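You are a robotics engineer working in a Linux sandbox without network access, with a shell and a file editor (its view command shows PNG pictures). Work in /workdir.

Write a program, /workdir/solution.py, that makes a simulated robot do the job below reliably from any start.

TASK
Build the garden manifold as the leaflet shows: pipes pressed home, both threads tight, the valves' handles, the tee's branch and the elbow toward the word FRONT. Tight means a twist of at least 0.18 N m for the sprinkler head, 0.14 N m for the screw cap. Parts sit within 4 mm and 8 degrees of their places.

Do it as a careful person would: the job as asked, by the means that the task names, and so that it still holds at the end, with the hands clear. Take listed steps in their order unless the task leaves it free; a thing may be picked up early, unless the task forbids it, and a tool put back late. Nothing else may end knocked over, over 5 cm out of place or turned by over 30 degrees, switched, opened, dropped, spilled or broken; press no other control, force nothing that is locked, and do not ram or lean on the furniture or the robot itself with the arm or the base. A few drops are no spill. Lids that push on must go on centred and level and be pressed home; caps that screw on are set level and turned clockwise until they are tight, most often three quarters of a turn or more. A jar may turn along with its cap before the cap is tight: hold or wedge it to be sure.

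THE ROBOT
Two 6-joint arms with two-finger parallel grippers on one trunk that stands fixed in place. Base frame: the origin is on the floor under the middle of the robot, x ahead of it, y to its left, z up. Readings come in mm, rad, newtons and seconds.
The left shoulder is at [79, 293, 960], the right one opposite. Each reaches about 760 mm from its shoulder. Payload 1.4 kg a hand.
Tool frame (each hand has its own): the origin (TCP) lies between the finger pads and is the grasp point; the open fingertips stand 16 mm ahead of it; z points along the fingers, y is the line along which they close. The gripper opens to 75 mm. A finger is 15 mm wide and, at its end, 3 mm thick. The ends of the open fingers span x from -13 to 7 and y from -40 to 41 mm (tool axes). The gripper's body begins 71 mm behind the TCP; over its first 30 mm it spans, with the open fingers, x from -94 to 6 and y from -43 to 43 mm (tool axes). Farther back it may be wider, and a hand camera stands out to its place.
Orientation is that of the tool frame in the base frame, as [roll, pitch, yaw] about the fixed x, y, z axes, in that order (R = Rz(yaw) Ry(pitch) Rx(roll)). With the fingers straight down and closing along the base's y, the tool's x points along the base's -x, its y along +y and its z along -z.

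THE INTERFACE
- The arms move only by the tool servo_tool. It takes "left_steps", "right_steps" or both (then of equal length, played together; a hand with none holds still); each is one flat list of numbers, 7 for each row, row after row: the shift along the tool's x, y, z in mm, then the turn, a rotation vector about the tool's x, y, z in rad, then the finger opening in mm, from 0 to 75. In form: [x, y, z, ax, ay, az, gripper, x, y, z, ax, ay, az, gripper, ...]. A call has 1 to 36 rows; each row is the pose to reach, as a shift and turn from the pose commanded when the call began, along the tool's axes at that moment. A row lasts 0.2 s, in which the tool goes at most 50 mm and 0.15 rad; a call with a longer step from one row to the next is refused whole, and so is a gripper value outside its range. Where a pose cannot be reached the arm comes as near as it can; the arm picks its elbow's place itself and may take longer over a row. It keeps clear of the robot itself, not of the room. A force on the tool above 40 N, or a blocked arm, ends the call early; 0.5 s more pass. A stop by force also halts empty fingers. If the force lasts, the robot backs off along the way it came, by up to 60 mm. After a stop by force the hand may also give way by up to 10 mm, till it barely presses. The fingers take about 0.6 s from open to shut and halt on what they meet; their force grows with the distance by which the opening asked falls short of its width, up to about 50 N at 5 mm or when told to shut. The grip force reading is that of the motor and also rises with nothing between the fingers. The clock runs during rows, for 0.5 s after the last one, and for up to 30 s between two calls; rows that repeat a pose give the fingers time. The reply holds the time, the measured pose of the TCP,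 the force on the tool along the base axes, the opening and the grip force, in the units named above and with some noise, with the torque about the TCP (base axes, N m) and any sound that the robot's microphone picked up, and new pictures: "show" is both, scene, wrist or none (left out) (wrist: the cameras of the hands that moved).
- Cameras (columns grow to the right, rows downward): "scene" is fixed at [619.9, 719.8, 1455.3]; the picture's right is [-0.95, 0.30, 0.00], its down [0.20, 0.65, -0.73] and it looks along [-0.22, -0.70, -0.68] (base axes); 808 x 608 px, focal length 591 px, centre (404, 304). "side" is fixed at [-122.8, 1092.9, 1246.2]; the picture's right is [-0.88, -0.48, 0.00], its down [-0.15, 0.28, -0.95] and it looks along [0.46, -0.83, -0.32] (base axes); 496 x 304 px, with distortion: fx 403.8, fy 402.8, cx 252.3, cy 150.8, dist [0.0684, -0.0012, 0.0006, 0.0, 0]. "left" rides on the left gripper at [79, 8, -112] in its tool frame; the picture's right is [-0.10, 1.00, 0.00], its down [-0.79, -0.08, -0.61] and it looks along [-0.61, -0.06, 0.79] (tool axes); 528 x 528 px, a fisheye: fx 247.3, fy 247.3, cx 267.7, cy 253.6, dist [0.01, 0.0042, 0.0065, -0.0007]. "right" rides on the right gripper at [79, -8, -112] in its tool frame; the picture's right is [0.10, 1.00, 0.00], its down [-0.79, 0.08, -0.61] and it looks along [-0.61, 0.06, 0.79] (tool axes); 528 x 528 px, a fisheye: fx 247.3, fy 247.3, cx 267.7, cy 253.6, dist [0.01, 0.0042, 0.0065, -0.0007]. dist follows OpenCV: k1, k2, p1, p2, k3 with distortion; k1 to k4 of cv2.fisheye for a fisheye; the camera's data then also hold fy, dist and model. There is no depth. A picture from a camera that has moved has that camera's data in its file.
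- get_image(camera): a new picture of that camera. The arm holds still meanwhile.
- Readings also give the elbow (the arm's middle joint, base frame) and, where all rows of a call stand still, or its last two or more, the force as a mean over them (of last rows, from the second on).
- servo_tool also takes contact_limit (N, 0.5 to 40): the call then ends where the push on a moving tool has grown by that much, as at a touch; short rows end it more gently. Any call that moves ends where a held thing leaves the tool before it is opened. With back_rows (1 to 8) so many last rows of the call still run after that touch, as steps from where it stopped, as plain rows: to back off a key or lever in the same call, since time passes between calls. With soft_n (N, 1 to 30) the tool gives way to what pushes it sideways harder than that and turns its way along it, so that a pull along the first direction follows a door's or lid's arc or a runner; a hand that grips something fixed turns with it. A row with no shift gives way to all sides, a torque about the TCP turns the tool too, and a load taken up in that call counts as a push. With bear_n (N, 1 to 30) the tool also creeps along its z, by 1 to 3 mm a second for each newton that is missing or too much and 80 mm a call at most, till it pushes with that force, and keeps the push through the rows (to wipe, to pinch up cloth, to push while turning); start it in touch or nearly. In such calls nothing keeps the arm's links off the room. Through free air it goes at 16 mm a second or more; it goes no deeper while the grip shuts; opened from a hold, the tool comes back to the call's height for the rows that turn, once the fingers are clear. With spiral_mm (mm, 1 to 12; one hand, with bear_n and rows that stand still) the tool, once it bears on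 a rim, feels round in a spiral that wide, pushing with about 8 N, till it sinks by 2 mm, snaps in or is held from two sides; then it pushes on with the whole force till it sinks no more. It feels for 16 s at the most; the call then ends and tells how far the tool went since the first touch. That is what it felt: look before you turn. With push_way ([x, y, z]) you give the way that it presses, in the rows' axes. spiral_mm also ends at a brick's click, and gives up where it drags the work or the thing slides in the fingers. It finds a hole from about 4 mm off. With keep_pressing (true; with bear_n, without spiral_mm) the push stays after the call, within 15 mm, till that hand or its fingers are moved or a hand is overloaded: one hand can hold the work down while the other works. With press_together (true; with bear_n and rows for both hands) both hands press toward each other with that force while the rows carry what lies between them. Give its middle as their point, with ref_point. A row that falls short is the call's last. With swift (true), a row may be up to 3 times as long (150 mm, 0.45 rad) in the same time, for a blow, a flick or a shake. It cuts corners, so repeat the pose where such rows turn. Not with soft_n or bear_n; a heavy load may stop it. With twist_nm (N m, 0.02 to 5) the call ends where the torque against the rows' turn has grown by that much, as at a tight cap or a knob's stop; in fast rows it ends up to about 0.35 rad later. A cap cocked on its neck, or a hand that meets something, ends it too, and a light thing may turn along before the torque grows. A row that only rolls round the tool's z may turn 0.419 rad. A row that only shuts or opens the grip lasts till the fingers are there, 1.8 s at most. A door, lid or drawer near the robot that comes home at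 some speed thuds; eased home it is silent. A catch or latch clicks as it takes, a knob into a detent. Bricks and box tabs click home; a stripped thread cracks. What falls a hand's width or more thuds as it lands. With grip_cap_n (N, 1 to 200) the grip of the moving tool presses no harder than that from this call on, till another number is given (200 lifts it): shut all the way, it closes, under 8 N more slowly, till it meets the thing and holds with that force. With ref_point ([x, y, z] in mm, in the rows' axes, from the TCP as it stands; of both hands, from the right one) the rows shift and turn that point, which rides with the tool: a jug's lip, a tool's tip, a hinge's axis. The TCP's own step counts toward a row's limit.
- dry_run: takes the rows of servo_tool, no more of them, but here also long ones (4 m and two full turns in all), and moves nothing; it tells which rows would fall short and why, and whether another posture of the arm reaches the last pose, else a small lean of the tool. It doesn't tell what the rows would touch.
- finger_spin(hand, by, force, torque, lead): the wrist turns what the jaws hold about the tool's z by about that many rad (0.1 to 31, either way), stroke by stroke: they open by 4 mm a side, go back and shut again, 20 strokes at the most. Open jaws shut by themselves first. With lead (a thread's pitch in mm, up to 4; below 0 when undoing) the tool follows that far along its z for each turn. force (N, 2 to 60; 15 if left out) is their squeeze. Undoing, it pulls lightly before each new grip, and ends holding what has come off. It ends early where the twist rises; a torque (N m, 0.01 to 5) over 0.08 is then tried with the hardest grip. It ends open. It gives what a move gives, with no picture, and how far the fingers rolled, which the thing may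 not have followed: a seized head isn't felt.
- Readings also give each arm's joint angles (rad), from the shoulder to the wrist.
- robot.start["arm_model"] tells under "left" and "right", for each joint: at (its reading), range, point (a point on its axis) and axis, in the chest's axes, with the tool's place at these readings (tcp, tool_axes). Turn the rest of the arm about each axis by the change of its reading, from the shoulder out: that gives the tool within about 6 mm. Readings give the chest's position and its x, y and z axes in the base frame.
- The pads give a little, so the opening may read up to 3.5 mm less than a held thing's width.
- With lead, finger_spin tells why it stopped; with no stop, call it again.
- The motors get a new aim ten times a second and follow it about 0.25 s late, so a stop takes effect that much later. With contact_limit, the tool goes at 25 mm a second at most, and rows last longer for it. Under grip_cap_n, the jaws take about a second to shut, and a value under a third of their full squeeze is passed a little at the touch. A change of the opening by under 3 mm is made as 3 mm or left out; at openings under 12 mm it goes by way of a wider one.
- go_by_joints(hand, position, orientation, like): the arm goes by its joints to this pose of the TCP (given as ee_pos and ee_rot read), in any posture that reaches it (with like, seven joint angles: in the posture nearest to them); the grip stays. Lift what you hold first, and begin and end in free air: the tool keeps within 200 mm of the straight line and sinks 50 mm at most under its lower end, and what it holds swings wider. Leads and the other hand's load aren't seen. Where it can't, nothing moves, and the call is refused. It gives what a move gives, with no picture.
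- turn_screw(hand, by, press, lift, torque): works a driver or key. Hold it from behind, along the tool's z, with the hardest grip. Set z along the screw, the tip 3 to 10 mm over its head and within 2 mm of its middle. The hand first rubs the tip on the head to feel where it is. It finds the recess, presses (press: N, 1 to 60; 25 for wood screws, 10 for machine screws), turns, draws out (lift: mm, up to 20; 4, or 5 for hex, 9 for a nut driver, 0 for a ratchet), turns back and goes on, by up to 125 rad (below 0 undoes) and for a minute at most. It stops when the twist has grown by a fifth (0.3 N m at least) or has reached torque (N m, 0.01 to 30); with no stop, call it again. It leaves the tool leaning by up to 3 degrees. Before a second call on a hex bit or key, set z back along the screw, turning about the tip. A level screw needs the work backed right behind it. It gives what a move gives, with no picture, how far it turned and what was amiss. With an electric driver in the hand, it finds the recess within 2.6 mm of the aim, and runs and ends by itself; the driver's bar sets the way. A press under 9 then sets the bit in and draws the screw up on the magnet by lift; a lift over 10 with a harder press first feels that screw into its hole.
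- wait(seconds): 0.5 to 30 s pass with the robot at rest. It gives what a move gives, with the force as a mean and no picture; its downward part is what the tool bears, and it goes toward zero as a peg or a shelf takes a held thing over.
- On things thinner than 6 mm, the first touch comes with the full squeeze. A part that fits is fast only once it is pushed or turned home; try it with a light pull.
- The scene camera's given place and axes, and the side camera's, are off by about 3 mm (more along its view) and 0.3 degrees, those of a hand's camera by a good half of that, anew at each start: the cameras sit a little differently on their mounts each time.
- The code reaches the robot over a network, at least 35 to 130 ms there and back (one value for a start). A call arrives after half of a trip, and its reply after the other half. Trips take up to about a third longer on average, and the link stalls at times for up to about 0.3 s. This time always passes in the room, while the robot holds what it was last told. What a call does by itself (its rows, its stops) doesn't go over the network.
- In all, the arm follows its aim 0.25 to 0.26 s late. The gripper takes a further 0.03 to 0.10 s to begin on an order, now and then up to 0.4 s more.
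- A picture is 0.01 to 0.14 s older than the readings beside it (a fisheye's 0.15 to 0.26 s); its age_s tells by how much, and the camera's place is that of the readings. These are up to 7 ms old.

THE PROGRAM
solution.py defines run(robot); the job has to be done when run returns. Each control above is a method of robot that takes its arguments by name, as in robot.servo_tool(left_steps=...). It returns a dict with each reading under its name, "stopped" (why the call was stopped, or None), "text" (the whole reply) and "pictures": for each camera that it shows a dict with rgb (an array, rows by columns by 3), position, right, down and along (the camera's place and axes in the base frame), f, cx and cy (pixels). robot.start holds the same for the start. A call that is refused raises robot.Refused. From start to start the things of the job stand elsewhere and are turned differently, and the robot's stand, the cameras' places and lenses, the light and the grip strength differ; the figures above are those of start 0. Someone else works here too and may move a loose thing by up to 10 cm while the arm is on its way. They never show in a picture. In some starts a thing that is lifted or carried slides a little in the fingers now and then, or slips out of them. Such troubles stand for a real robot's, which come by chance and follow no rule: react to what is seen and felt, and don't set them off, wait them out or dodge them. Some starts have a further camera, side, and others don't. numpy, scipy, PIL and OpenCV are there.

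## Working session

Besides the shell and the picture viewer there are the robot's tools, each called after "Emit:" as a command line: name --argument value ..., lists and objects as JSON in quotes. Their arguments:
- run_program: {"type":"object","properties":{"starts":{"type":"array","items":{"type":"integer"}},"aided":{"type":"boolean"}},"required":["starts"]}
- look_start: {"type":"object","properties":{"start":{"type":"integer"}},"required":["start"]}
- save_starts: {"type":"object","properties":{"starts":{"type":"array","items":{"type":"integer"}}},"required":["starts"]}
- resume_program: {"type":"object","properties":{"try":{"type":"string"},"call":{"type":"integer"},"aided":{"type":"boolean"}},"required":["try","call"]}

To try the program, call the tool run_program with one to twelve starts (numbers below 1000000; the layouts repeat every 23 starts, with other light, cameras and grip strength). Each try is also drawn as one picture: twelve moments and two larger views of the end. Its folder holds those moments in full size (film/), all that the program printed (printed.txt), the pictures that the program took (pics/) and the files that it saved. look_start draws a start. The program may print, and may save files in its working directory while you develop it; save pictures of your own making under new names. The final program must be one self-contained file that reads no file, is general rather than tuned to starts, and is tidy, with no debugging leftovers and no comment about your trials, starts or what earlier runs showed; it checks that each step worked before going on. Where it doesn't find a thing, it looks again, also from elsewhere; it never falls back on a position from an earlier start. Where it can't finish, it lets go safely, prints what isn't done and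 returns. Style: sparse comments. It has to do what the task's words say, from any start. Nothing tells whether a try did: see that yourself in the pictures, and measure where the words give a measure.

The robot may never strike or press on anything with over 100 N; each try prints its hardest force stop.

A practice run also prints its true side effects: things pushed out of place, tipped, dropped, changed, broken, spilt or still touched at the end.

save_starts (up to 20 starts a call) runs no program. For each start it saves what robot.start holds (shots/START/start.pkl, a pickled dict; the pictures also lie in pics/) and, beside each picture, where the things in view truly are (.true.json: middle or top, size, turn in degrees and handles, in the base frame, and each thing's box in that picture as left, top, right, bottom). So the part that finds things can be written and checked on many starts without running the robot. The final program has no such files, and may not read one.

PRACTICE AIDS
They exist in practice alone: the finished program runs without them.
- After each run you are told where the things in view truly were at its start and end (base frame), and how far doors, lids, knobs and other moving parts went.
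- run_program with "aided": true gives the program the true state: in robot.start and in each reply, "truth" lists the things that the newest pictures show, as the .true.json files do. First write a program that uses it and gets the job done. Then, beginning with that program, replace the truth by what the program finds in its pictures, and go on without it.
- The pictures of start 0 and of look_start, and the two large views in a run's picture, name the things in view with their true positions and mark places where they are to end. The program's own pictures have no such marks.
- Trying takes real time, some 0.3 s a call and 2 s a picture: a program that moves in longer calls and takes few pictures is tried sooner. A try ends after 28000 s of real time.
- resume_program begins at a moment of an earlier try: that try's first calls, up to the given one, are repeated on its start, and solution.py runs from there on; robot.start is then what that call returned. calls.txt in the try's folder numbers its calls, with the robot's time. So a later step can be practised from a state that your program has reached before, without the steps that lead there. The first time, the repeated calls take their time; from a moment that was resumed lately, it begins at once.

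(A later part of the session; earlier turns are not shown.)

```bash
cd /workdir && cat src/m_cell.py src/g_world.py src/f_match.py
```

```text
# ---------------------------------------------------------------- the work place: moving about and looking

FITTINGS = ['screw cap', 'adaptor', 'blue valve', 'red valve', 'tee', 'washer', 'sprinkler head', 'hose tail', 'elbow',
            'stop end']
PIPES = ['long pipe'] * 2 + ['short pipe'] * 2 + ['stub pipe'] * 3
GAZE = np.array([-0.17, 0, 0.985])
AT_REST = spread((2, 2, 0.4), (2, 2, 3))


def around(point, half):
    return np.array([point[:2] - half, point[:2] + half])


def gazing(arm, point, swing, tilt, distance):
    """Tool poses at which the hand's camera sees the point just over the fingertips."""
    T = leaning(bearing(arm, point) + swing, tilt)
    return shifted(T, point - distance[:, None] * (T[:, :3, :3] @ GAZE) - (T @ arm.mount)[:, :3, 3])


class Cell:
    """Both arms and all that is known of the things before them."""

    def __init__(self, robot):
        self.world = World()
        self.arms = [Arm(robot, self.world, hand) for hand in SIDES]
        self.parts = [Body(name, SHAPES[name], np.eye(4)) for name in FITTINGS + PIPES]
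        self.slabs = {name: Body(name, SHAPES[name], np.eye(4)) for name in SLABS}
        self.header, self.zones, self.spots, self.parked = self.slabs['header'], [], [], set()
        self.table, self.last_seen = np.array([[230.0, -650], [680, 650]]), {}
        self.watcher, self.just_found, self.ghosts, self.decoys = None, [], [], []
        self.trying, self.failed, self.slant = [], [], 0.3

    def other(self, arm):
        return self.arms[arm is self.arms[0]]

    def held(self, arm):
        return next((part for part in self.parts if part.holder is arm), None)

    def loose(self):
        return [part for part in self.parts if part in self.world.bodies and not part.holder]

    def obstacles(self, *but):
        """Things at rest, those that have got out of sight on the manifold, and the room kept free."""
        bodies = self.world.bodies + [part for part in self.ghosts if part not in self.world.bodies]
        return [body for body in bodies if body not in but and not isinstance(body.holder, Arm)] + self.zones

    def in_way_of(self, arm):
        other = self.other(arm)
        return self.obstacles() + other.bulk(other.q, other.gap) + [part for part in self.parts if part.holder is other]

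    def load(self, arm, opening=None):
        """Balls that cover the hand and what it holds."""
        part = self.held(arm)
        if part:
            return np.vstack([hand_balls(arm.gap), carried(inverse(arm.T) @ part.T, kind_of(part.name).skin)])
        return np.vstack([hand_balls(arm.gap), hand_balls(opening or arm.gap)])

    def travel(self, arm, T, opening=None, look=False, alone=True):
        """Takes the tool to T by a clear way; the other arm first makes room if this one is to be alone."""
        if alone:
            self.park(self.other(arm))
        goal, margin = arm.joints(T)
        if margin < 0:
            raise NoWay('out of reach of the %s arm' % arm.hand)
        path = path_to(arm, goal, self.load(arm, opening), self.in_way_of(arm), self.held(arm) and self.table[0, 0] + 25)
        self.parked.discard(arm)
        if arm is self.watcher:
            self.watcher = None
        if not arm.follow(path, opening=opening, look=look) or arm.strained():
            raise Trouble('the %s arm was stopped on its way' % arm.hand)

    def park(self, arm):
        if arm not in self.parked:
            self.travel(arm, pose([270, 450 * SIDES[arm.hand], 1030]) @ leaning(0, 10 * DEG), alone=False)
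            self.parked.add(arm)

    def park_both(self):
        with suppress(NoWay):
            self.park(self.arms[0])
        for arm in self.arms[::-1]:
            self.park(arm)

    def lookout(self, arm, point, swing, tilt, distance):
        """A pose from which the hand's camera has the point in plain view, if there is one."""
        far, tilts = (a.ravel() for a in np.meshgrid(distance + np.arange(0, 150, 20), tilt + np.arange(0, 0.8, 0.08),
                                                     indexing='ij'))
        T = gazing(arm, point, swing, tilts, far)
        q, margin = arm.joints(T)
        obstacles = self.in_way_of(arm)
        for k in np.flatnonzero(margin > 0.1):
            if room(arm, q[k:k + 1], self.load(arm, OPEN), obstacles) > 16:
                return T[k]

    def stand_by(self, arm, part, *below):
        """Brings the other hand's camera to see the part, and the things below it, from the side."""
        other, point = self.other(arm), part.centre - 10 * UP
        if other is self.watcher or self.held(other):
            return
        swings, tilts, distances = (a.ravel() for a in np.meshgrid(np.arange(-1, 1.1, 0.2), np.arange(0.3, 1.5, 0.2),
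                                                                   np.arange(170, 400, 35.0)))
        T = gazing(other, point, swings, tilts, distances)
        q, margin = other.joints(T)
        eyes = other.camera(T)[:, :3, 3]
        worth = (margin > 0.1) * norm(np.cross(unit(point - eyes), unit(point - arm.view.eye))) ** 2 / distances
        if part.name == 'washer':
            worth *= 0.1 + np.abs(unit(point - eyes)[:, 2])
        lowered = arm.joints(shifted(arm.T, -45 * UP) @ pose([0, 0, -15]))[0]
        working, load = arm.bulk(arm.q, 50) + arm.bulk(lowered, 50) + [part], self.load(other, OPEN)
        wide = load + [0, 0, 0, 10 + 3 * len(self.failed)]
        screens = self.obstacles(part, *below) + arm.bulk(arm.q, arm.gap)
        skin = apply(part.T, kind_of(part.name).skin[::5, :3])
        targets, best = [skin, skin * [1, 1, 0] + (skin[:, 2].min() - 30) * UP], (0, None)
        for k in np.argsort(-worth):
            if worth[k] <= best[0]:
                break
            if room(other, q[k:k + 1], load, self.obstacles()) > 16 and room(other, q[k:k + 1], wide, working) > 20:
                shown = [np.mean(cast(screens, eyes[k], unit(points - eyes[k]))[0] > norm(points - eyes[k])) for points in targets]
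                best = max(best, (worth[k] * shown[0] * (0.3 + 0.7 * shown[1]), k), key=lambda option: option[0])
        if best[0]:
            with suppress(NoWay):
                self.travel(other, T[best[1]], OPEN, alone=False)
                self.watcher = other

    def second_look(self, arm):
        """Adds the other hand's picture, if it stands by, to the one that this hand has just taken."""
        if self.watcher is not self.other(arm):
            return [arm.view]
        self.watcher.look()
        arm.view.T = arm.camera()
        return [arm.view, self.watcher.view]

    def try_view(self, arm, T, alone=True):
        with suppress(NoWay):
            self.travel(arm, T, None if self.held(arm) else OPEN, look=True, alone=alone)
            return True

    def look_at(self, shots):
        """Pictures of places, each given as point, swing, tilt and distance."""
        taken = []
        for point, *how in shots:
            for arm in sorted(self.arms, key=lambda arm: norm(point - shoulder(arm.hand))):
                T = self.lookout(arm, point, *how)
                if T is not None and self.try_view(arm, T, point[1] * SIDES[arm.hand] < 150):
                    base = min((b for b in self.slabs.values() if b in self.world.bodies), key=lambda b: norm(b.centre - point))
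                    taken.append((arm.view, base, inverse(base.T)))
                    break
        return [view.moved(base.T @ then) for view, base, then in taken]

    def sight(self, arm, body, seen):
        """Takes in a board or the header as found in the arm's last picture."""
        if body not in self.world.bodies:
            flat = pose([*seen.T[:2, 3], TABLE_Z]) @ turn(2, np.arctan2(seen.T[1, 0], seen.T[0, 0]))
            self.world.put(body, flat, spread((60, 60, 0.3), (0.15, 0.15, 20)))
        self.world.measure(body, seen.T, arm.sensitivity(camera=True), spread(3, 0.8))
        self.world.observe(arm, arm.view)

    def find_boards(self):
        names = ['pipe board', 'fittings board']
        for x, y, z, sure in ((370, 330, 1000, 0.5), (350, 400, 1030, 0.45), (400, 280, 1020, 0.35), (320, 350, 980, 0.25)):
            seen = []
            for arm in self.arms:
                side = SIDES[arm.hand]
                self.travel(arm, pose([x, y * side, z]) @ leaning(0, 10 * DEG), OPEN, look=True, alone=False)
                seen.append([find_slab(name, arm.view, around(np.array([470, 370 * side]), 170), 10, 3.5) for name in names])
            pair = max([seen[0][0], seen[1][1]], [seen[0][1], seen[1][0]], key=lambda pair: sum(b.sureness for b in pair))
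            if min(board.sureness for board in pair) > sure:
                break
        else:
            raise Trouble('the two boards were not found')
        for arm, board in zip(self.arms, pair):
            self.sight(arm, self.slabs[board.name], board)
        left, right = (self.slabs[board.name].T[:3, 3] for board in pair)
        self.table = np.array([[(left[0] + right[0]) / 2 - 168, right[1] - 185], [(left[0] + right[0]) / 2 + 160, left[1] + 190]])
        self.zones = surroundings(left, right)

    def find_header(self):
        """Finds the header with each hand in turn, and free spots on the table before it."""
        area = np.array([[self.table[0, 0] + 80, -150], [self.table[1, 0] - 40, 170]])
        if self.header.slots is not None:
            area = around(self.header.T[:3, 3], 110)
        self.park_both()
        manifold = [part for part in self.parts if part.storey()]
        self.zones.append(Body('room', Shape(box(area[:, 0], area[:, 1] + [-170, 170], (TABLE_Z, self.summit()), UNKNOWN)), np.eye(4)))
        self.world.bodies = [body for body in self.world.bodies if body not in manifold + [self.header]]
        try:
            for arm in self.arms:
                any(self.spy_header(arm, area, swing) for swing in (0.5, 0.2, 0.8))
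        finally:
            self.zones.pop()
            self.world.bodies += manifold
            self.world.refresh()
        if self.header not in self.world.bodies:
            raise Trouble('the header was not found')

    def spy_header(self, arm, area, swing):
        T = self.lookout(arm, np.r_[area.mean(0), TABLE_Z], swing * SIDES[arm.hand], 0.3, 340)
        if T is None or not self.try_view(arm, T):
            return False
        seen = find_slab('header', arm.view, area, 5, 1.5, [self.header.T] * (self.header.slots is not None))
        if seen.sureness < 0.35 or (self.header in self.world.bodies and seen.T[:3, 0] @ self.header.T[:3, 0] < 0):
            return False
        self.sight(arm, self.header, seen)
        self.spots = self.spots or self.free_spots(arm.view)
        return True

    def summit(self):
        return max([TABLE_Z + 95] + [apply(p.T, p.shape.points)[:, 2].max() for p in self.parts if isinstance(p.holder, Body)])

    def free_spots(self, view):
        ring = np.array([(x, y, 0) for x in range(-30, 31, 10) for y in range(-30, 31, 10)])
        spots = [np.array([x, y, TABLE_Z]) for x in self.table[0, 0] + np.array([45, 85, 130]) for y in range(-140, 211, 70)]
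        return [spot for spot in spots if view.inside(view.project(spot + ring)).all()
                and np.mean(view.palette.suits(sample(view.rgb, view.project(spot + ring)), TABLE) > 0.03) > 0.8]

    def search(self, parts, area):
        """Looks for these parts within the area, and closer at those it is not sure of; returns the ones not found."""
        parts, area, inspected = list(parts), np.clip(area, *self.table), []
        for part in parts:
            self.world.forget(part)
        top = TABLE_Z + BOARD_TOP + 2 * max(part.shape.half.max() for part in parts)
        self.zones.append(Body('room', Shape(box(*area.T, (TABLE_Z, top), UNKNOWN)), np.eye(4)))
        try:
            xs, ys = (np.linspace(low, high, 2 * max(2, round((high - low) / 140)) + 1)[1::2] for low, high in area.T)
            views = self.look_at([(np.array([x, y, TABLE_Z + 20]), self.slant * (-1) ** (i + j), 0.1 + 0.2 * (x > xs[0]), 200)
                                  for j, y in enumerate(ys) for i, x in enumerate(xs[::(-1) ** j])])
            for _ in range(5):
                doubtful = []
                for body in find([part.name for part in parts], views, self.world.bodies + self.decoys, area, self.zones[:-1]):
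                    plain = body.T[2, 2] > 0.99 and body.T[2, 3] > TABLE_Z + 5 and body.sureness > 0.25
                    if plain or (body.sureness > 0.1 and any(norm(body.centre - point) < 30 for point in inspected)):
                        part = next(part for part in parts if part.name == body.name)
                        self.world.put(part, settled(body, self.world.bodies), about_middle(body, AT_REST))
                        self.ghosts = [ghost for ghost in self.ghosts if ghost is not part]
                        parts.remove(part)
                    elif all(norm(body.centre - point) >= 30 for point in inspected):
                        doubtful.append(body.centre)
                if not doubtful:
                    break
                inspected += doubtful
                views += self.look_at([(point, swing, 0.45, 160) for point in doubtful for swing in (-0.8, 0.8)])
        finally:
            self.zones.pop()
        return parts

    def home_area(self, name):
        """The board that parts of this name are laid out on, and the table next to it."""
        board = self.slabs['pipe board' if name in PIPES else 'fittings board']
        return around(board.T[:3, 3], np.abs(board.T[:2, :2]) @ board.shape.half[:2] + (45, 85))


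# ---------------------------------------------------------------- what is known of the room and the arms

BORNE_OUT = 0.17


class World:
    """A Kalman filter over the arms' errors and the poses of all things."""

    def __init__(self):
        self.x, self.P = np.zeros(0), np.zeros((0, 0))
        self.arms, self.bodies = {}, []

    def extend(self, mean, covariance):
        slots = len(self.x) + np.arange(len(mean))
        self.x, self.P = np.r_[self.x, mean], block_diag(self.P, covariance)
        return slots

    def put(self, body, T, covariance, holder=None):
        """Starts the body's estimate anew at T; it and the covariance are kept in the frame of any holder."""
        if body.slots is None:
            body.slots = self.extend(np.zeros(6), covariance)
        if body not in self.bodies:
            self.bodies.append(body)
        self.x[body.slots] = self.P[body.slots] = self.P[:, body.slots] = 0
        self.P[np.ix_(body.slots, body.slots)] = covariance
        body.holder, body.anchor, body.T = holder, inverse(holder.T) @ T if holder else T, T

    def doubt(self, body, covariance):
        self.P[np.ix_(body.slots, body.slots)] += covariance

    def forget(self, body):
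        if body in self.bodies:
            self.bodies.remove(body)
        body.holder = None

    def measure(self, body, T, frame, covariance):
        """Takes in that the body is at T, as judged from a frame with this sensitivity."""
        S = np.linalg.solve(about(body.T[:3, 3]), self.sensitivity(body) - frame)
        gain = self.P @ S.T @ np.linalg.inv(S @ self.P @ S.T + covariance)
        self.x, self.P = self.x + gain @ offset(T, body.T), self.P - gain @ S @ self.P
        self.refresh()

    def refresh(self):
        for arm in self.arms.values():
            arm.T = arm.true_pose(arm.q, arm.lash)
        for body in sorted(self.bodies, key=Body.storey):
            T = nudged(body.anchor, self.x[body.slots])
            body.T = body.holder.T @ T if body.holder else T

    def sensitivity(self, body):
        """The body's twist for each change of the state."""
        if isinstance(body.holder, Body):
            S = self.sensitivity(body.holder)
        else:
            S = body.holder.sensitivity() if body.holder else np.zeros((6, len(self.x)))
        if body.slots is not None:
            S[:, body.slots] = about(body.T[:3, 3]) @ (both_axes(body.holder.T) if body.holder else np.eye(6))
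        return S

    def observe(self, arm, view):
        """Fits the state to a picture; returns each body's support in it."""
        view.T, view.hands = arm.camera(), [other.hand_body(other is arm) for other in self.arms.values()]
        prior, wanted = self.x, [body for body in self.bodies if view.may_show(body)]
        fits = [self.fit(arm, view, wanted, prior, prior, 6.0)]
        if fits[0][0] < BORNE_OUT:
            fits += [self.fit(arm, view, wanted, prior, start, 3.0) for start in self.leaps(arm, view, wanted, prior)]
        share, x, covariance, support = max(fits, key=lambda fit: fit[0] + 0.07 * (fit is fits[0]))
        self.P = covariance if share > BORNE_OUT / 2 else (covariance + 3 * self.P) / 4
        self.assume(x, arm, view)
        return support

    def assume(self, x, arm, view):
        self.x = x
        self.refresh()
        view.T = arm.camera()
        for hand, other in zip(view.hands, self.arms.values()):
            hand.T = other.T

    def leaps(self, arm, view, wanted, prior):
        """States far from the prior that bring much of the outline onto edges."""
        self.assume(prior, arm, view)
        outline = Outline(view, wanted, self.bodies + view.hands)
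        if outline.length.sum() < 120:
            return []
        variances, axes = np.linalg.eigh(self.P)
        root, rows = axes * np.sqrt(np.maximum(variances, 0)), twist_rows(view, outline)[1]
        relative = np.array([self.sensitivity(body) - arm.sensitivity(camera=True) for body in self.bodies]) @ root
        moves, sizes, modes = np.linalg.svd((rows[:, None] @ relative[outline.owner])[:, 0], full_matrices=False)
        tries = np.random.default_rng(0).normal(0, 2.2, (4000, 4))
        edges = cv2.blur(cv2.dilate(np.float32(Matches(view, outline, 24).strength), np.ones((1, 7))), (7, 1))
        steps = np.int32(np.clip(2 * moves[:, :4] * sizes[:4] @ tries.T + edges.shape[1] / 2, 0, edges.shape[1] - 1))
        scores = outline.length @ np.take_along_axis(edges, steps, 1) - 0.5 * dot(tries, tries)
        return prior + tries[np.argsort(-scores)[:4]] @ modes[:4] @ root.T

    def fit(self, arm, view, wanted, prior, start, widest):
        """The share of the outlines that is borne out, the state, its covariance and each body's support."""
        self.assume(start, arm, view)
        among = self.bodies + view.hands
        wanted = wanted + [hand for hand in view.hands if hand.holder is arm and arm.gap > 60]
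        for stage, floor in enumerate((2.0, 1.3, 0.9)):
            outline = Outline(view, wanted, among) if stage != 1 else outline
            outline.keep((outline.inner != ROBOT) | (outline.pixels[:, 1] < 305))
            seen = [(body, outline.owner == among.index(body)) for body in wanted]
            relative = [self.sensitivity(body) - arm.sensitivity(camera=True) for body in wanted]
            rows, sigma = twist_rows(view, outline)[1], np.zeros(len(outline.owner))
            for (body, own_points), S in zip(seen, relative):
                sigma[own_points] = dot(rows[own_points] @ (S @ self.P @ S.T), rows[own_points])
            sigma = np.clip(np.sqrt(sigma) * 0.6 ** stage, floor, max(widest / 2 ** stage, 1.5))
            matches = Matches(view, outline, np.ceil(2 * sigma.max(initial=1.5)))
            for _ in range(3):
                pixels, rows = twist_rows(view, outline)
                way, trust = matches.residuals(pixels, sigma)
                weights = trust * outline.length / 3 / np.maximum(sigma, 1) ** 2
                H, g = np.zeros_like(self.P), np.zeros_like(self.x)
                for (body, own_points), S in zip(seen, relative):
                    J, A = rows[own_points], about(body.centre)
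                    information = J.T @ (J * weights[own_points, None])
                    blunt = np.linalg.inv(np.eye(6) + information @ A @ model_error(body, view) @ A.T)
                    H += S.T @ blunt @ information @ S
                    g += S.T @ blunt @ J.T @ (weights * way)[own_points]
                gain = np.linalg.solve(np.eye(len(g)) + self.P @ H, self.P)
                self.assume(prior + gain @ (g + H @ (self.x - prior)), arm, view)
        support = {body: matches.support(body) for body in wanted if body in self.bodies}
        shares, lengths = np.array([(BORNE_OUT, 20), *support.values()]).T
        return shares @ lengths / lengths.sum(), self.x, (gain + gain.T) / 2, support


def model_error(body, view):
    """A picture tells a thing's distance only by its width, which blur, glare and a squeeze falsify."""
    depth = np.r_[body.centre - view.eye, 0, 0, 0] * (0.8 if body.name == 'washer' else 0.25) / body.shape.half[:2].min()
    return spread(0.15, 0.25) + np.outer(depth, depth)


# ---------------------------------------------------------------- matching outlines to a picture

class Matches:
    """The picture's edges across each outline point, weighed by contrast and by the colours on both sides."""

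    def __init__(self, view, outline, reach):
        self.view, self.outline = view, outline
        steps, normals = np.arange(-reach - 2.5, reach + 2.6, 0.5), outline.normals
        self.start = view.project(outline.points())
        line = self.start[:, None] + steps[:, None] * normals[:, None]
        aside = 0.8 * normals[:, None, ::-1] * [1, -1]
        rgb = (sample(view.rgb, line + aside) + sample(view.rgb, line - aside)) / 2
        linear = 255 * (rgb / 255) ** 1.7
        slope = norm(linear[:, 2:] - linear[:, :-2])
        slope = (slope[:, 2:] + 2 * slope[:, 1:-1] + slope[:, :-2]) / 4
        before, here, after = slope[:, 1:-3], slope[:, 2:-2], slope[:, 3:-1]
        peak = (here > before) & (here >= after)
        self.offsets = steps[4:-4] + peak * 0.25 * (before - after) / np.minimum(before - 2 * here + after, -1e-6)
        light = rgb[:, 4:-4].mean(-1)
        contrast = here / (1.7 * ((light + 10) / 255) ** 0.7 * (light + 40))
        index, table = view.palette.index(rgb), view.palette.table
        own, other = outline.inner[:, None], outline.outer[:, None]
        inner = table[index[:, :-8], own]
        outer = np.where(other == UNKNOWN, 1 - 0.6 * table[index[:, 8:], own], table[index[:, 8:], other])
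        self.strength = (peak * contrast ** 2 / (contrast ** 2 + np.where(own == WHITE, 0.06, 0.1) ** 2) * np.minimum(contrast / 0.6 + 0.6, 1.2)
                         * (0.08 + 0.92 * inner ** 0.4) * (0.3 + 0.7 * outer ** 0.3))

    def residuals(self, pixels, sigma):
        """For each point at pixels: the way to its edge and the trust in that."""
        way = self.offsets - dot(pixels - self.start, self.outline.normals)[:, None]
        weights = self.strength * np.exp(-0.5 * (way / np.reshape(sigma, (-1, 1))) ** 2)
        total = weights.sum(1) + 1e-9
        return dot(weights, way) / total, total / (total + 0.15) * np.minimum(1, dot(weights, self.strength) / total)

    def support(self, body):
        """Share of the body's visible outline that the picture bears out, and that outline's length."""
        own = self.outline.owner == self.outline.among.index(body)
        length = self.outline.length * own
        trust = self.residuals(self.view.project(self.outline.points()), 1.0)[1]
        return (trust @ length) / (length.sum() + 1e-6), length.sum()


def twist_rows(view, outline):
    """Pixels of the outline's points, and how each moves across its edge for a twist about the base's origin."""
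    points = outline.points()
    pixels = view.project(points + np.vstack([np.zeros(3), 0.01 * np.eye(3)])[:, None])
    G = dot(pixels[1:] - pixels[0], outline.normals).T / 0.01
    return pixels[0], np.c_[G, np.cross(points, G)]


def about(point):
    """Turns a twist about this point into one about the base's origin."""
    A = np.eye(6)
    A[:3, 3:] = np.cross(point, np.eye(3)).T
    return A


def both_axes(T):
    return np.kron(np.eye(2), T[:3, :3])


def about_middle(body, covariance):
    """A covariance about the body's middle as one about its origin."""
    A = about(body.centre - body.T[:3, 3])
    return A @ covariance @ A.T


def spread(shift, angle):
    """Covariance of a pose from its deviations in mm and degrees."""
    return np.diag(np.r_[np.broadcast_to(shift, 3), np.broadcast_to(angle, 3) * DEG] ** 2)
```

```bash
cd /workdir && cat src/h_arm.py; cat trace.py harness.py; cat v/p1.py
```

```text
# ---------------------------------------------------------------- an arm

GIVE = 1 / np.array([80.0, 80, 80, 11, 11, 11]) + 1 / 450
BACKLASH = np.array([0.155, 0.03, 0.015, 0.005, 0.058, 0.03]) * DEG
DRIFT = spread(0.35, 0.09)
OPEN, EXCESS_WEIGHT = 75.0, 1.2
# the upper arm, the forearm, the wrist and the camera, each in the frame of its link
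LIMBS = {1: Shape(lathe([(100, UPPER_ARM + 20, 45, 45, ROBOT)])),
         2: Shape(lathe([(0, FOREARM, 45, 45, ROBOT)], axis=unit((-60, 0, 245)))),
         3: Shape(lathe([(-100, 40, 42, 42, ROBOT)]) + lathe([(0, 102, 36, 36, ROBOT)], (0, 0, -70), (1, 0, 0))),
         6: Shape(box((-8, 105), (-26, 26), (-142, -90), ROBOT))}


def read_pose(reply, hand):
    return pose(reply[hand + '_ee_pos'], Rotation.from_euler('xyz', reply[hand + '_ee_rot']).as_matrix())


class Arm:
    """Takes and gives true poses; its errors are part of the world's state."""

    def __init__(self, robot, world, hand):
        self.robot, self.world, self.hand = robot, world, hand
        self.q = solve_joints(hand, read_pose(robot.start, hand))[0]
        self.command, self.lash = self.q.copy(), np.zeros(6)
        self.gap, self.opening = robot.start[hand + '_finger_gap'], OPEN
        self.mount = inverse(read_pose(robot.start, hand)) @ View(robot.start['pictures'][hand]).T
        self.palette = self.view = self.stopped = self.leant = self.width = None
        self.force = self.torque = np.zeros(3)
        self.unsure, self.sounds, self.support = np.ones(6), '', {}
        # the joints' zero errors are taken to cancel at the tool where it points down
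        down = solve_joints(hand, pose([380, 250 * SIDES[hand], 880]) @ FINGERS_DOWN)[0]
        tie = np.vstack([np.eye(6), -jacobian(hand, down)[:3]])
        zero = np.array([0.4, 0.7, 0.4, 3, 2.5, 3]) * DEG
        slots = world.extend(tie @ [0, 0.5 * DEG, 0, 0, 0, 0], tie * zero ** 2 @ tie.T + np.diag([0] * 6 + [16] * 3))
        self.zero, self.base = slots[:6], slots[6:]
        self.sag = world.extend(np.array([0, 1.5, 1, 1.7, 2.4, 0]) * DEG, np.diag(np.array([0, 1, 1, 0.5, 0.5, 0]) * DEG) ** 2)
        self.drift = world.extend(np.zeros(6), DRIFT)
        self.seat = world.extend(np.zeros(6), spread((1.3, 1.3, 2.3), 0.18))
        self.T = self.true_pose(self.q, self.lash)
        world.arms[hand] = self

    def levers(self, q):
        """The hand's lever about each joint, in metres."""
        frames = links(self.hand, q)
        mass = (frames[6] @ [-44, 0, -90, 1])[..., :3]
        return np.stack([dot(frame[..., :3, k], np.cross(mass - frame[..., :3, 3], -UP))
                         for frame, k in zip(frames, JOINT_AXES)], -1) / 1000

    def errors(self, q, lash):
        return self.world.x[self.zero] + self.world.x[self.sag] * self.levers(q) - BACKLASH * lash

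    def true_pose(self, q, lash):
        x = self.world.x
        return nudged(shifted(links(self.hand, q + self.errors(q, lash))[6], x[self.base]), x[self.drift])

    def joints(self, T):
        """Readings at which the tool truly is at T, and the margin to the arm's limits."""
        x = self.world.x
        undone = pose(T[..., :3, 3] - x[self.base] - x[self.drift[:3]],
                      Rotation.from_rotvec(-x[self.drift[3:]]).as_matrix() @ T[..., :3, :3])
        q, margin = solve_joints(self.hand, undone)
        q = q - self.errors(q - x[self.zero], 0)
        inside = np.minimum(np.minimum(q - JOINT_LOW, JOINT_HIGH - q).min(-1), q[..., 2] - FOREARM_BEND - 0.2)
        return q, np.minimum(margin + 0.03, inside)

    def camera(self, T=None):
        step = self.world.x[self.seat]
        return (self.T if T is None else T) @ self.mount @ nudged(np.eye(4), step)

    def sensitivity(self, camera=False):
        S, A = np.zeros((6, len(self.world.x))), about(self.T[:3, 3])
        J = A @ jacobian(self.hand, self.q + self.world.x[self.zero])
        S[:, self.zero], S[:, self.sag], S[:3, self.base], S[:, self.drift] = J, J * self.levers(self.q), np.eye(3), A
        if camera:
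            T = self.camera()
            S[:, self.seat] = about(T[:3, 3]) @ both_axes(T)
        return S

    def hand_body(self, own):
        return Body('hand', gripper(round(self.gap), own), self.T, self)

    def bulk(self, q, gap):
        """The arm as an obstacle to the other one."""
        frames = links(self.hand, q)[:6] + [self.true_pose(q, 0)]
        return [Body('arm', shape, frames[k]) for k, shape in [*LIMBS.items(), (6, gripper(round(gap)))]]

    def note(self, reply, passed=()):
        """Takes in the readings after a call that led through the joint angles passed."""
        q, world = solve_joints(self.hand, read_pose(reply, self.hand))[0], self.world
        path = np.diff(np.vstack([self.q, *passed, q]), axis=0)
        for step in path:
            self.lash = np.clip(self.lash + step / (0.1 * DEG), -1, 1)
        kept = np.exp(-(np.abs(path).sum(0) @ [500, 500, 400, 200, 150, 100]) / 80)
        world.x[self.drift] *= kept
        world.P[self.drift] *= kept
        world.P[:, self.drift] *= kept
        world.P[np.ix_(self.drift, self.drift)] += (1 - kept ** 2) * DRIFT
        self.q, self.gap = q, reply[self.hand + '_finger_gap']
        self.force = np.array(reply[self.hand + '_wrist_force'])
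        self.torque = np.array(reply[self.hand + '_wrist_torque'])
        world.refresh()

    def take_in(self, picture):
        view = View(picture)
        view.T = self.camera()
        view.palette = self.palette = self.palette or Palette(table_white(view))
        return view

    def friction(self, q):
        """How far each joint trails its command while it moves."""
        band = np.array([0.24, 0.06, 0.40, 0.32, 0.31, 0.31])
        band[1] += 1.6 * abs(self.levers(q)[1])
        return band * DEG

    def lead(self, q, force):
        """How far the command has to lead each joint for the tool to push with this force."""
        return GIVE * (jacobian(self.hand, q)[:3].T @ force) / 1000

    def steps(self, commands, openings):
        steps = inverse(links(self.hand, self.command)[6]) @ links(self.hand, commands)[6]
        rows = np.c_[steps[:, :3, 3], Rotation.from_matrix(steps[:, :3, :3]).as_rotvec(), openings]
        return {self.hand + '_steps': np.round(rows, 5).ravel().tolist()}

    def within_reach(self, path):
        """How many of these joint angles the robot would let the arm reach, one after the other."""
        reply = self.robot.dry_run(**self.steps(path + self.command - self.q, [self.opening] * len(path)))
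        short = re.search(self.hand + r' hand would fall short: row (\d+)', reply['text'])
        return int(short[1]) - 1 if short else len(path)

    def send(self, commands, passed=(), opening=None, look=False):
        """Plays rows of commanded joint angles, with any new opening from halfway on; returns whether it got through."""
        opening, rows = self.opening if opening is None else opening, [self.command]
        for command in commands:
            step = offset(*links(self.hand, np.array([command, rows[-1]]))[6])
            rows += list(np.linspace(rows[-1], command, int(max(norm(step[:3]) / 44, norm(step[3:]) / 0.13)) + 2)[1:])
        half, rows = (len(rows) - 1) // 2, np.array(rows[1:] + rows[-1:] * (2 if look else 0))
        letting_go = self.opening == 0 < opening
        for chunk in np.array_split(np.arange(len(rows)), len(rows) // 34 + 1):
            openings = np.where(chunk < half, self.opening, opening)
            reply = self.robot.servo_tool(**self.steps(rows[chunk], openings),
                                          **({'show': 'wrist'} if look and chunk[-1] == len(rows) - 1 else {}))
            self.command, self.opening = rows[chunk[-1]], float(openings[-1])
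            self.stopped, self.leant = reply['stopped'], 'leant on' in reply['text']
            self.sounds += ' ' + str(reply.get('heard', ''))
            through = not self.stopped and all(float(mm) <= 2 for mm in re.findall(r'short by ([\d.]+) mm', reply['text']))
            if not through:
                break
        self.note(reply, passed if through else ())
        if letting_go or not through:
            self.command, self.unsure = self.q + EXCESS_WEIGHT * GIVE * self.levers(self.q), np.ones(6)
        if look and through:
            self.view = self.take_in(reply['pictures'][self.hand])
            self.support = self.world.observe(self, self.view)
        elif look and self.stopped:
            self.look()
        return through

    def strained(self):
        return norm(self.force) > 11 or norm(self.torque) > 0.45 or self.leant

    def slipped(self):
        return self.gap < max(self.width - 6, self.width / 2)

    def look(self):
        stopped = self.stopped
        self.hold(rows=1, look=True)
        self.stopped = stopped

    def rows(self, path, pace, force=np.zeros(3)):
        """Commands along a path of joint angles, ahead of it by the joints' friction and by a push."""
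        rows, start = [], self.q
        way = np.clip((self.command - self.q - self.lead(self.q, force)) / self.friction(self.q), -1, 1)
        for end in path:
            step = offset(*links(self.hand, np.array([end, start]))[6])
            count = int(max(norm(step[:3]) / pace, max(norm(step[3:]), np.abs(end - start).max()) / 0.1)) + 1
            ahead = np.sign(end - start)
            way = ahead + (way - ahead) * np.exp(-np.abs(end - start) / (0.1 * DEG))
            rows += list(np.linspace(start, end, count + 1)[1:] + self.friction(end) * way + self.lead(end, force))
            start = end
        return np.array(rows), way

    def follow(self, path, pace=30.0, **options):
        """Moves through free air along a path of joint angles."""
        before, (rows, way) = self.q, self.rows(path, pace)
        if not self.send(np.vstack([rows, rows[-1]]), path[:-1], **options):
            if not self.stopped:
                raise NoWay('the %s arm has fallen short' % self.hand)
            return False
        # the true command is not reported, so it is inferred from where the joints come to rest
        if norm(self.force) < 5:
            band = self.friction(self.q)
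            moved = (np.abs(way) > 0.9) & ((self.q - before) * way > 0.15 * DEG)
            error = self.q + band * np.where(moved, way, np.clip((self.command - self.q) / band, -1.2, 1.2)) - self.command
            self.command = self.command + error * np.maximum(self.unsure, 0.3)
            self.unsure = np.where(moved, self.unsure / (1 + self.unsure), self.unsure)
        return True

    def line(self, *poses):
        """Joint angles along straight lines through the poses."""
        points, start = [], self.T
        for T in poses:
            step = offset(T, start)
            count = int(max(norm(step[:3]) / 12, norm(step[3:]) / 0.09)) + 1
            points += [nudged(start, step * k / count) for k in range(1, count + 1)]
            start = T
        q, margins = self.joints(np.array(points))
        if margins.min() < min(-0.12, margins[0] - 0.02):
            raise NoWay('out of reach of the %s arm' % self.hand)
        return q

    def go(self, *poses, **options):
        return self.follow(self.line(*poses), **options)

    def touch(self, *poses, force=0.0, pull=0.0, pace=3.0):
        """Moves slowly where the hand may meet something, pressing down with the force and pulling aside."""
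        path = self.line(*poses)
        rows = self.rows(path, pace, pull - force * UP)[0]
        return self.send(np.vstack([rows, rows[-1]]), path[:-1])

    def relax(self):
        """Takes back any push, so that the hand does not spring when it lets go."""
        self.touch(self.T)
        for _ in range(3):
            if norm(self.force) > 6:
                self.command, self.unsure = self.q + self.lead(self.q, -0.6 * self.force), np.ones(6)
                self.touch(self.T)

    def pulse(self, q, force, stay=3):
        """Presses down for a moment from the joint angles q."""
        top, rest = (q + self.lead(q, -push * UP) for push in (force, 2))
        count = max(4, int(norm(offset(*links(self.hand, np.array([top, q]))[6])[:3]) / 32) + 1)
        return self.send(np.vstack([np.linspace(self.command, top, count + 1)[1:], [top] * stay,
                                    np.linspace(top, rest, count + 1)[1:]]))

    def hold(self, opening=None, rows=2, **options):
        return self.send(np.array([self.command] * rows), opening=opening, **options)
import sys
NAMES={'manifold header':'header','threaded adaptor':'adaptor','rubber washer':'washer','blue-handled stop valve':'blue valve','red-handled stop valve':'red valve','banded tee':'tee','spout elbow':'elbow'}
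TR={'goal':None,'job':None,'tape':None,'part':None,'depth':0}
def _f(v,n=1): return '('+' '.join('%.*f'%(n,x) for x in v)+')'
def _truth(name,near=None):
    T=[t for t in TR['tape'].last.get('truth') or [] if NAMES.get(t['name'],t['name'])==name]
    if not T: return ''
    t=min(T,key=lambda t:norm(np.array(t['centre'])-near))
    return ' T%s t%s y%s'%(_f(np.array(t['centre'])-near),t['tilt'],t['yaw'])
def _wrap(cls,name,show=None):
    f=getattr(cls,name)
    def g(self,*a,**k):
        print('%s>%s #%d t=%.0f'%(' '*TR['depth'],name,TR['tape'].n,TR['tape'].last['clock']),show(self,*a,**k) if show else ''); TR['depth']+=1
        try: return f(self,*a,**k)
        except Trouble as e:
            if not hasattr(e,'told'): print('!!TROUBLE',name,TR['tape'].n,e); e.told=1
            raise
        finally: TR['depth']-=1
    setattr(cls,name,g)
def _ti(self,*a): Exception.__init__(self,*a); print('  (raised: %s)'%a[0]) if not isinstance(self,NoWay) else None
Trouble.__init__=_ti
def _set(key,v): TR[key]=v; return ''
def _how(c,part,st,side,k,g):
    T=st.poses[k]@st.grips.tools[g]; TR['part']=part
    return '%s %s at%s axis%s tilt%d reach%d grip%s cost%.1f play%d'%(part.name,'LR'[side],_f(st.poses[k][:3,3],0),_f(st.poses[k][:3,2]),np.degrees(np.arccos(-T[2,2])),norm(T[:2,3]-shoulder(c.arms[side].hand)[:2]),_f(st.grips.tools[g][:3,3],0),st.cost[side,k,g],st.play[side,k,g])
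_wrap(Job,'install',lambda s,g:_set('goal',g)+_set('job',s)+'== '+g.name)
_wrap(Job,'grab',_how); _wrap(Job,'set_down',_how)
for _n in ('find_boards','find_header','enter','hook_on','press_home','screw_tight','seat_washer','regain','recover','seek','leave','regrip','withdraw','inspect','put_away','draw_header'):
    if hasattr(Job,_n): _wrap(Job,_n)
def _sw(c,goal,st,worth,sweep):
    TR['part']=goal.part
    return 'worth %.1f steps %d '%(worth,sweep[3])+_how(c,goal.part,st,*sweep[:3]) if sweep else ''
_wrap(Job,'tighten',_sw)
_wrap(Job,'reach_for',lambda s,arm,part,grip,o:(_set('part',part)+'hold %s tilt%d'%(arm.hand,np.degrees(np.arccos(-(part.T@grip)[2,2]))) if part.name=='adaptor' and part.holder else ''))
_ff=Job.find_fitted
def _ff2(self,goal,views):
    r=_ff(self,goal,views); p=goal.part; t,l=evidence(p,views,[b for b in self.world.bodies if b is not p]); print('   fitted',p.name,r,'sure %d'%(100*t/(l+40)),'miss',_f(goal.miss(p)),'askew %.1f'%np.degrees(goal.askew(p)),_truth(p.name,p.centre),'|',_truth('header',self.header.centre)); return r
Job.find_fitted=_ff2
_search=Job.search
def _s(self,parts,area):
    t=time.process_time(); print('>search',TR['tape'].n,[p.name for p in parts],np.array(area).round().tolist()); r=_search(self,parts,area)
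    print('  searched %.0fs'%(time.process_time()-t),TR['tape'].n,'missing',[p.name for p in r],'; '.join('%s%s%s'%(p.name[:5],_f(p.centre,0),'' if p.T[2,2]>.99 else _f(p.T[:3,2])) for p in parts if p not in r)); return r
Job.search=_s
_find=find
def find(*a):
    r=_find(*a); print('   find',' '.join('%s%s%d'%(b.name[:5],_f(b.centre[:2],0),100*b.sureness) for b in r)); return r
_lk=Job.likeliest
def _lk2(self,arm,part,e,views):
    s,b=_lk(self,arm,part,e,views); now=_sure(self,part,*views)
    if s>now and apart(b,part)>3: print('   likeliest %.2f vs %.2f (%d) apart %.0f'%(s,now,len(views),apart(b,part)),_truth(part.name,part.centre),'->',_truth(part.name,b.centre))
    return s,b
Job.likeliest=_lk2
_sure=Job.sureness
def _su(self,b,*v):
    r=_sure(self,b,*v); print('      sure %s %d (%d)'%(b.name,100*r,len(v))); return r
_sb=Job.stand_by
def _sb2(self,arm,part,*b):
    t=time.process_time(); _sb(self,arm,part,*b); o=self.other(arm)
    print('   standby %.1fs'%(time.process_time()-t),'dist %.0f angle %.0f'%(norm(o.camera()[:3,3]-part.centre),np.degrees(angle_between(o.camera()[:3,3]-part.centre,arm.camera()[:3,3]-part.centre))) if self.watcher else 'NONE')
Job.stand_by=_sb2
_go=Arm.go
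def _go2(self,*p,**k): TR['aim']=p[-1]; return _go(self,*p,**k)
Arm.go=_go2
Job.sureness=_su
_send=Arm.send
def _sd(self,commands,passed=(),opening=None,look=False,**o):
    r=_send(self,commands,passed,opening,look,**o); tape=TR['tape']; fr=sys._getframe(1); names=[]
    while fr and len(names)<2:
        if fr.f_code.co_name not in ('follow','go','move','hold','g','_sd','look','send'): names.append(fr.f_code.co_name+(str(fr.f_locals['force']) if fr.f_code.co_name=='pulse' else ''))
        fr=fr.f_back
    s='    %d%s %s g%.1f F%s Tz%.2f'%(tape.n,self.hand[0],'<'.join(names),self.gap,_f(self.force,0),self.torque[2]); p,g=TR['part'],TR['goal']
    if p is not None and g and p in self.world.bodies:
        m=g.miss(p)
        if norm(m)<60: s+=' miss'+_f(m)+' lean%.1f'%np.degrees(angle_between(p.T[:3,2],UP))+(' askew%.1f'%np.degrees(g.askew(p)) if HOLDS[p.name][0]==1 else '')
        if isinstance(p.holder,Arm) and look: s+=' hand'+_f(apply(inverse(p.holder.T),p.centre))
        if look: s+=' s%d'%(100*self.support.get(p,(0,0))[0])+_truth(p.name,p.centre)
        if look and norm(m)<60: s+=' |%d'%(100*self.support.get(g.parent,(0,0))[0])+_truth('header',g.header.centre)
    if TR.get('aim') is not None and names[0] in ('let_go','tighten'): s+=' land'+_f((self.T-TR['aim'])[:3,3],0)
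    TR['aim']=None
    if tape.log[tape.n][2].get('heard'): s+=' HEARD %s'%tape.last['heard']
    if self.stopped: s+=' STOP '+str(self.stopped)[:110]
    print(s); return r
Arm.send=_sd
_obs=World.observe
def _ob(self,arm,view,*a,**k):
    r=_obs(self,arm,view,*a,**k); t=TR['tape']; t.log[t.n][3:]=[dict(hand=arm.hand,view=view.T,tool=arm.T,gap=arm.gap,white=arm.palette.white,bodies=[(b.name,b.T,b.holder is arm) for b in self.bodies])]; return r
World.observe=_ob
def _snap(name):
    f=getattr(Job,name)
    def g(self,*a,**k): snapshot(self,'s%d.pkl'%TR['tape'].n); return f(self,*a,**k)
    setattr(Job,name,g)
for _n in ('advance','press_home','screw_tight','seat_washer'): _snap(_n)
if RESUME:
    def _init(self,robot):
        self.__dict__=restore('%s/s%d.pkl'%RESUME,robot).__dict__; TR['part']=next((p for p in self.parts if isinstance(p.holder,Arm)),None)
    Job.__init__=_init; Job.survey=lambda self:None
_inst=Job.install
def _i(self,goal):
    if TR['tape'].last['clock']>globals().get('CLOCK',3900): raise TapeEnd
    try: _inst(self,goal)
    except Trouble as e:
        if not globals().get('SKIP'): raise
        print('!!SKIPPED',goal.name,goal.outlet,e); TR.setdefault('skipped',[]).append(goal.name)
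        self.goals=[g for g in self.goals if g.outlet!=goal.outlet or g.done]
        with suppress(Trouble): self.recover(goal)
Job.install=_i
_build=Job.build
def _b(self):
    goals=self.goals; self.goals=goals[:globals().get('UPTO',99)]
    try: _build(self)
    finally: self.goals=goals; snapshot(self,'end.pkl')
Job.build=_b
_run=run
def run(robot):
    if 'SPECIAL' in globals() and SPECIAL(robot): return
    robot=TR['tape']=Tape(robot,*RESUME[1:]); out=sys.stdout; sys.stdout=open('out.txt','w',buffering=1); t=time.process_time()
    prof=None
    if any(os.getcwd().endswith(str(s)) for s in globals().get('PROFILE',())): import cProfile; prof=cProfile.Profile(time.process_time); prof.enable()
    try: _run(robot)
    except TapeEnd: pass
    except Exception: traceback.print_exc(file=sys.stdout); print('CRASH',file=out)
    if prof: prof.disable(); prof.dump_stats('prof.out')
    print('END calls',robot.n,'clock',robot.last['clock'],'cpu %.0f'%(time.process_time()-t),'rss',__import__('resource').getrusage(0).ru_maxrss//1000); sys.stdout=out; robot.save(); print('troubles',[(g.name,g.troubles) for g in TR['job'].goals if g.troubles] if TR['job'] else None,'skipped',TR.get('skipped'),'open',[g.name for g in TR['job'].goals if not g.done] if TR['job'] else None)
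import pickle,hashlib,glob,os,time,traceback,sys
np.set_printoptions(precision=2,suppress=True,linewidth=170)
def _strip(r):
    r=dict(r)
    if r.get('pictures'): r['pictures']={c:{**p,'rgb':hashlib.md5(np.ascontiguousarray(p['rgb']).tobytes()).hexdigest()} for c,p in r['pictures'].items()}
    return r
def load_tape(folder):
    log=pickle.load(open(folder+'/tape.pkl','rb'))
    if not os.path.exists(folder+'/hash.pkl'): pickle.dump({hashlib.md5(np.ascontiguousarray(cv2.imread(f)[:,:,::-1]).tobytes()).hexdigest():os.path.abspath(f) for f in glob.glob(folder+'/pics/*.png')},open(folder+'/hash.pkl','wb'))
    return log,pickle.load(open(folder+'/hash.pkl','rb'))
def fill(r,files): return _fill(r,files)
def _fill(r,files):
    r=dict(r)
    if r.get('pictures'): r['pictures']={c:{**p,'rgb':np.ascontiguousarray(cv2.imread(files[p['rgb']])[:,:,::-1])} for c,p in r['pictures'].items()}
    return r
class TapeEnd(BaseException): pass
class Tape:
    def __init__(self,robot,n=0):
        self.robot=robot; self.n=n; self.Refused=robot.Refused; self.start=self.last=robot.start; self.log={n:['start',{},_strip(robot.start)]}
    def __getattr__(self,name):
        if name.startswith('_'): raise AttributeError(name)
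        def call(**args):
            if self.last['clock']>globals().get('CLOCK',3900): raise TapeEnd
            self.n+=1
            try: r=getattr(self.robot,name)(**args)
            except self.Refused as x: self.log[self.n]=[name,args,str(x)]; raise
            self.log[self.n]=[name,args,_strip(r)]; self.last={**self.last,**r} if name!='dry_run' else self.last; return r
        return call
    def save(self): pickle.dump(self.log,open('tape.pkl','wb'))
class _P(pickle.Pickler):
    def persistent_id(s,o):
        if isinstance(o,type) and globals().get(o.__name__) is o: return ('c',o.__name__)
        if isinstance(o,Shape):
            for n,v in SHAPES.items():
                if v is o: return ('s',n)
        if isinstance(o,Tape): return ('r',0)
        if isinstance(o,View): return ('v',0)
        if isinstance(o,Palette): return ('p',tuple(o.white))
def snapshot(job,f): _P(open(f,'wb')).dump(job)
def restore(f,robot=None):
    class U(pickle.Unpickler):
        def persistent_load(s,k): return {'c':lambda:globals()[k[1]],'s':lambda:SHAPES[k[1]],'r':lambda:robot,'v':lambda:None,'p':lambda:Palette(np.array(k[1]))}[k[0]]()
    return U(open(f,'rb')).load()
def said(r): return ' | '.join(l for l in r['text'].split('\n') if 'joints allow' not in l and not l.startswith(('left_','right_','clock','chest','truth','[','{',' ')))[:400]
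_restore=restore
def restore(f,robot=None):
    j=_restore(f,robot)
    for k in ('trying','failed'): j.__dict__.setdefault(k,[])
    j.__dict__.setdefault('slant',0.3); j.__dict__.setdefault('berths',[])
    for a in j.arms: a.__dict__.setdefault('leant',None)
    return j
SKIP=True
LEAFLET=[('short pipe',2),('red valve',2),('stub pipe',2),('elbow',2)]
_ch=Station.charge
def _ch2(self,cost):
    if self.grips.part.name=='elbow' and np.shape(cost)==(24,1): cost=np.where(np.arange(24)==3,0,30.)[:,None]
    _ch(self,cost)
Station.charge=_ch2
```

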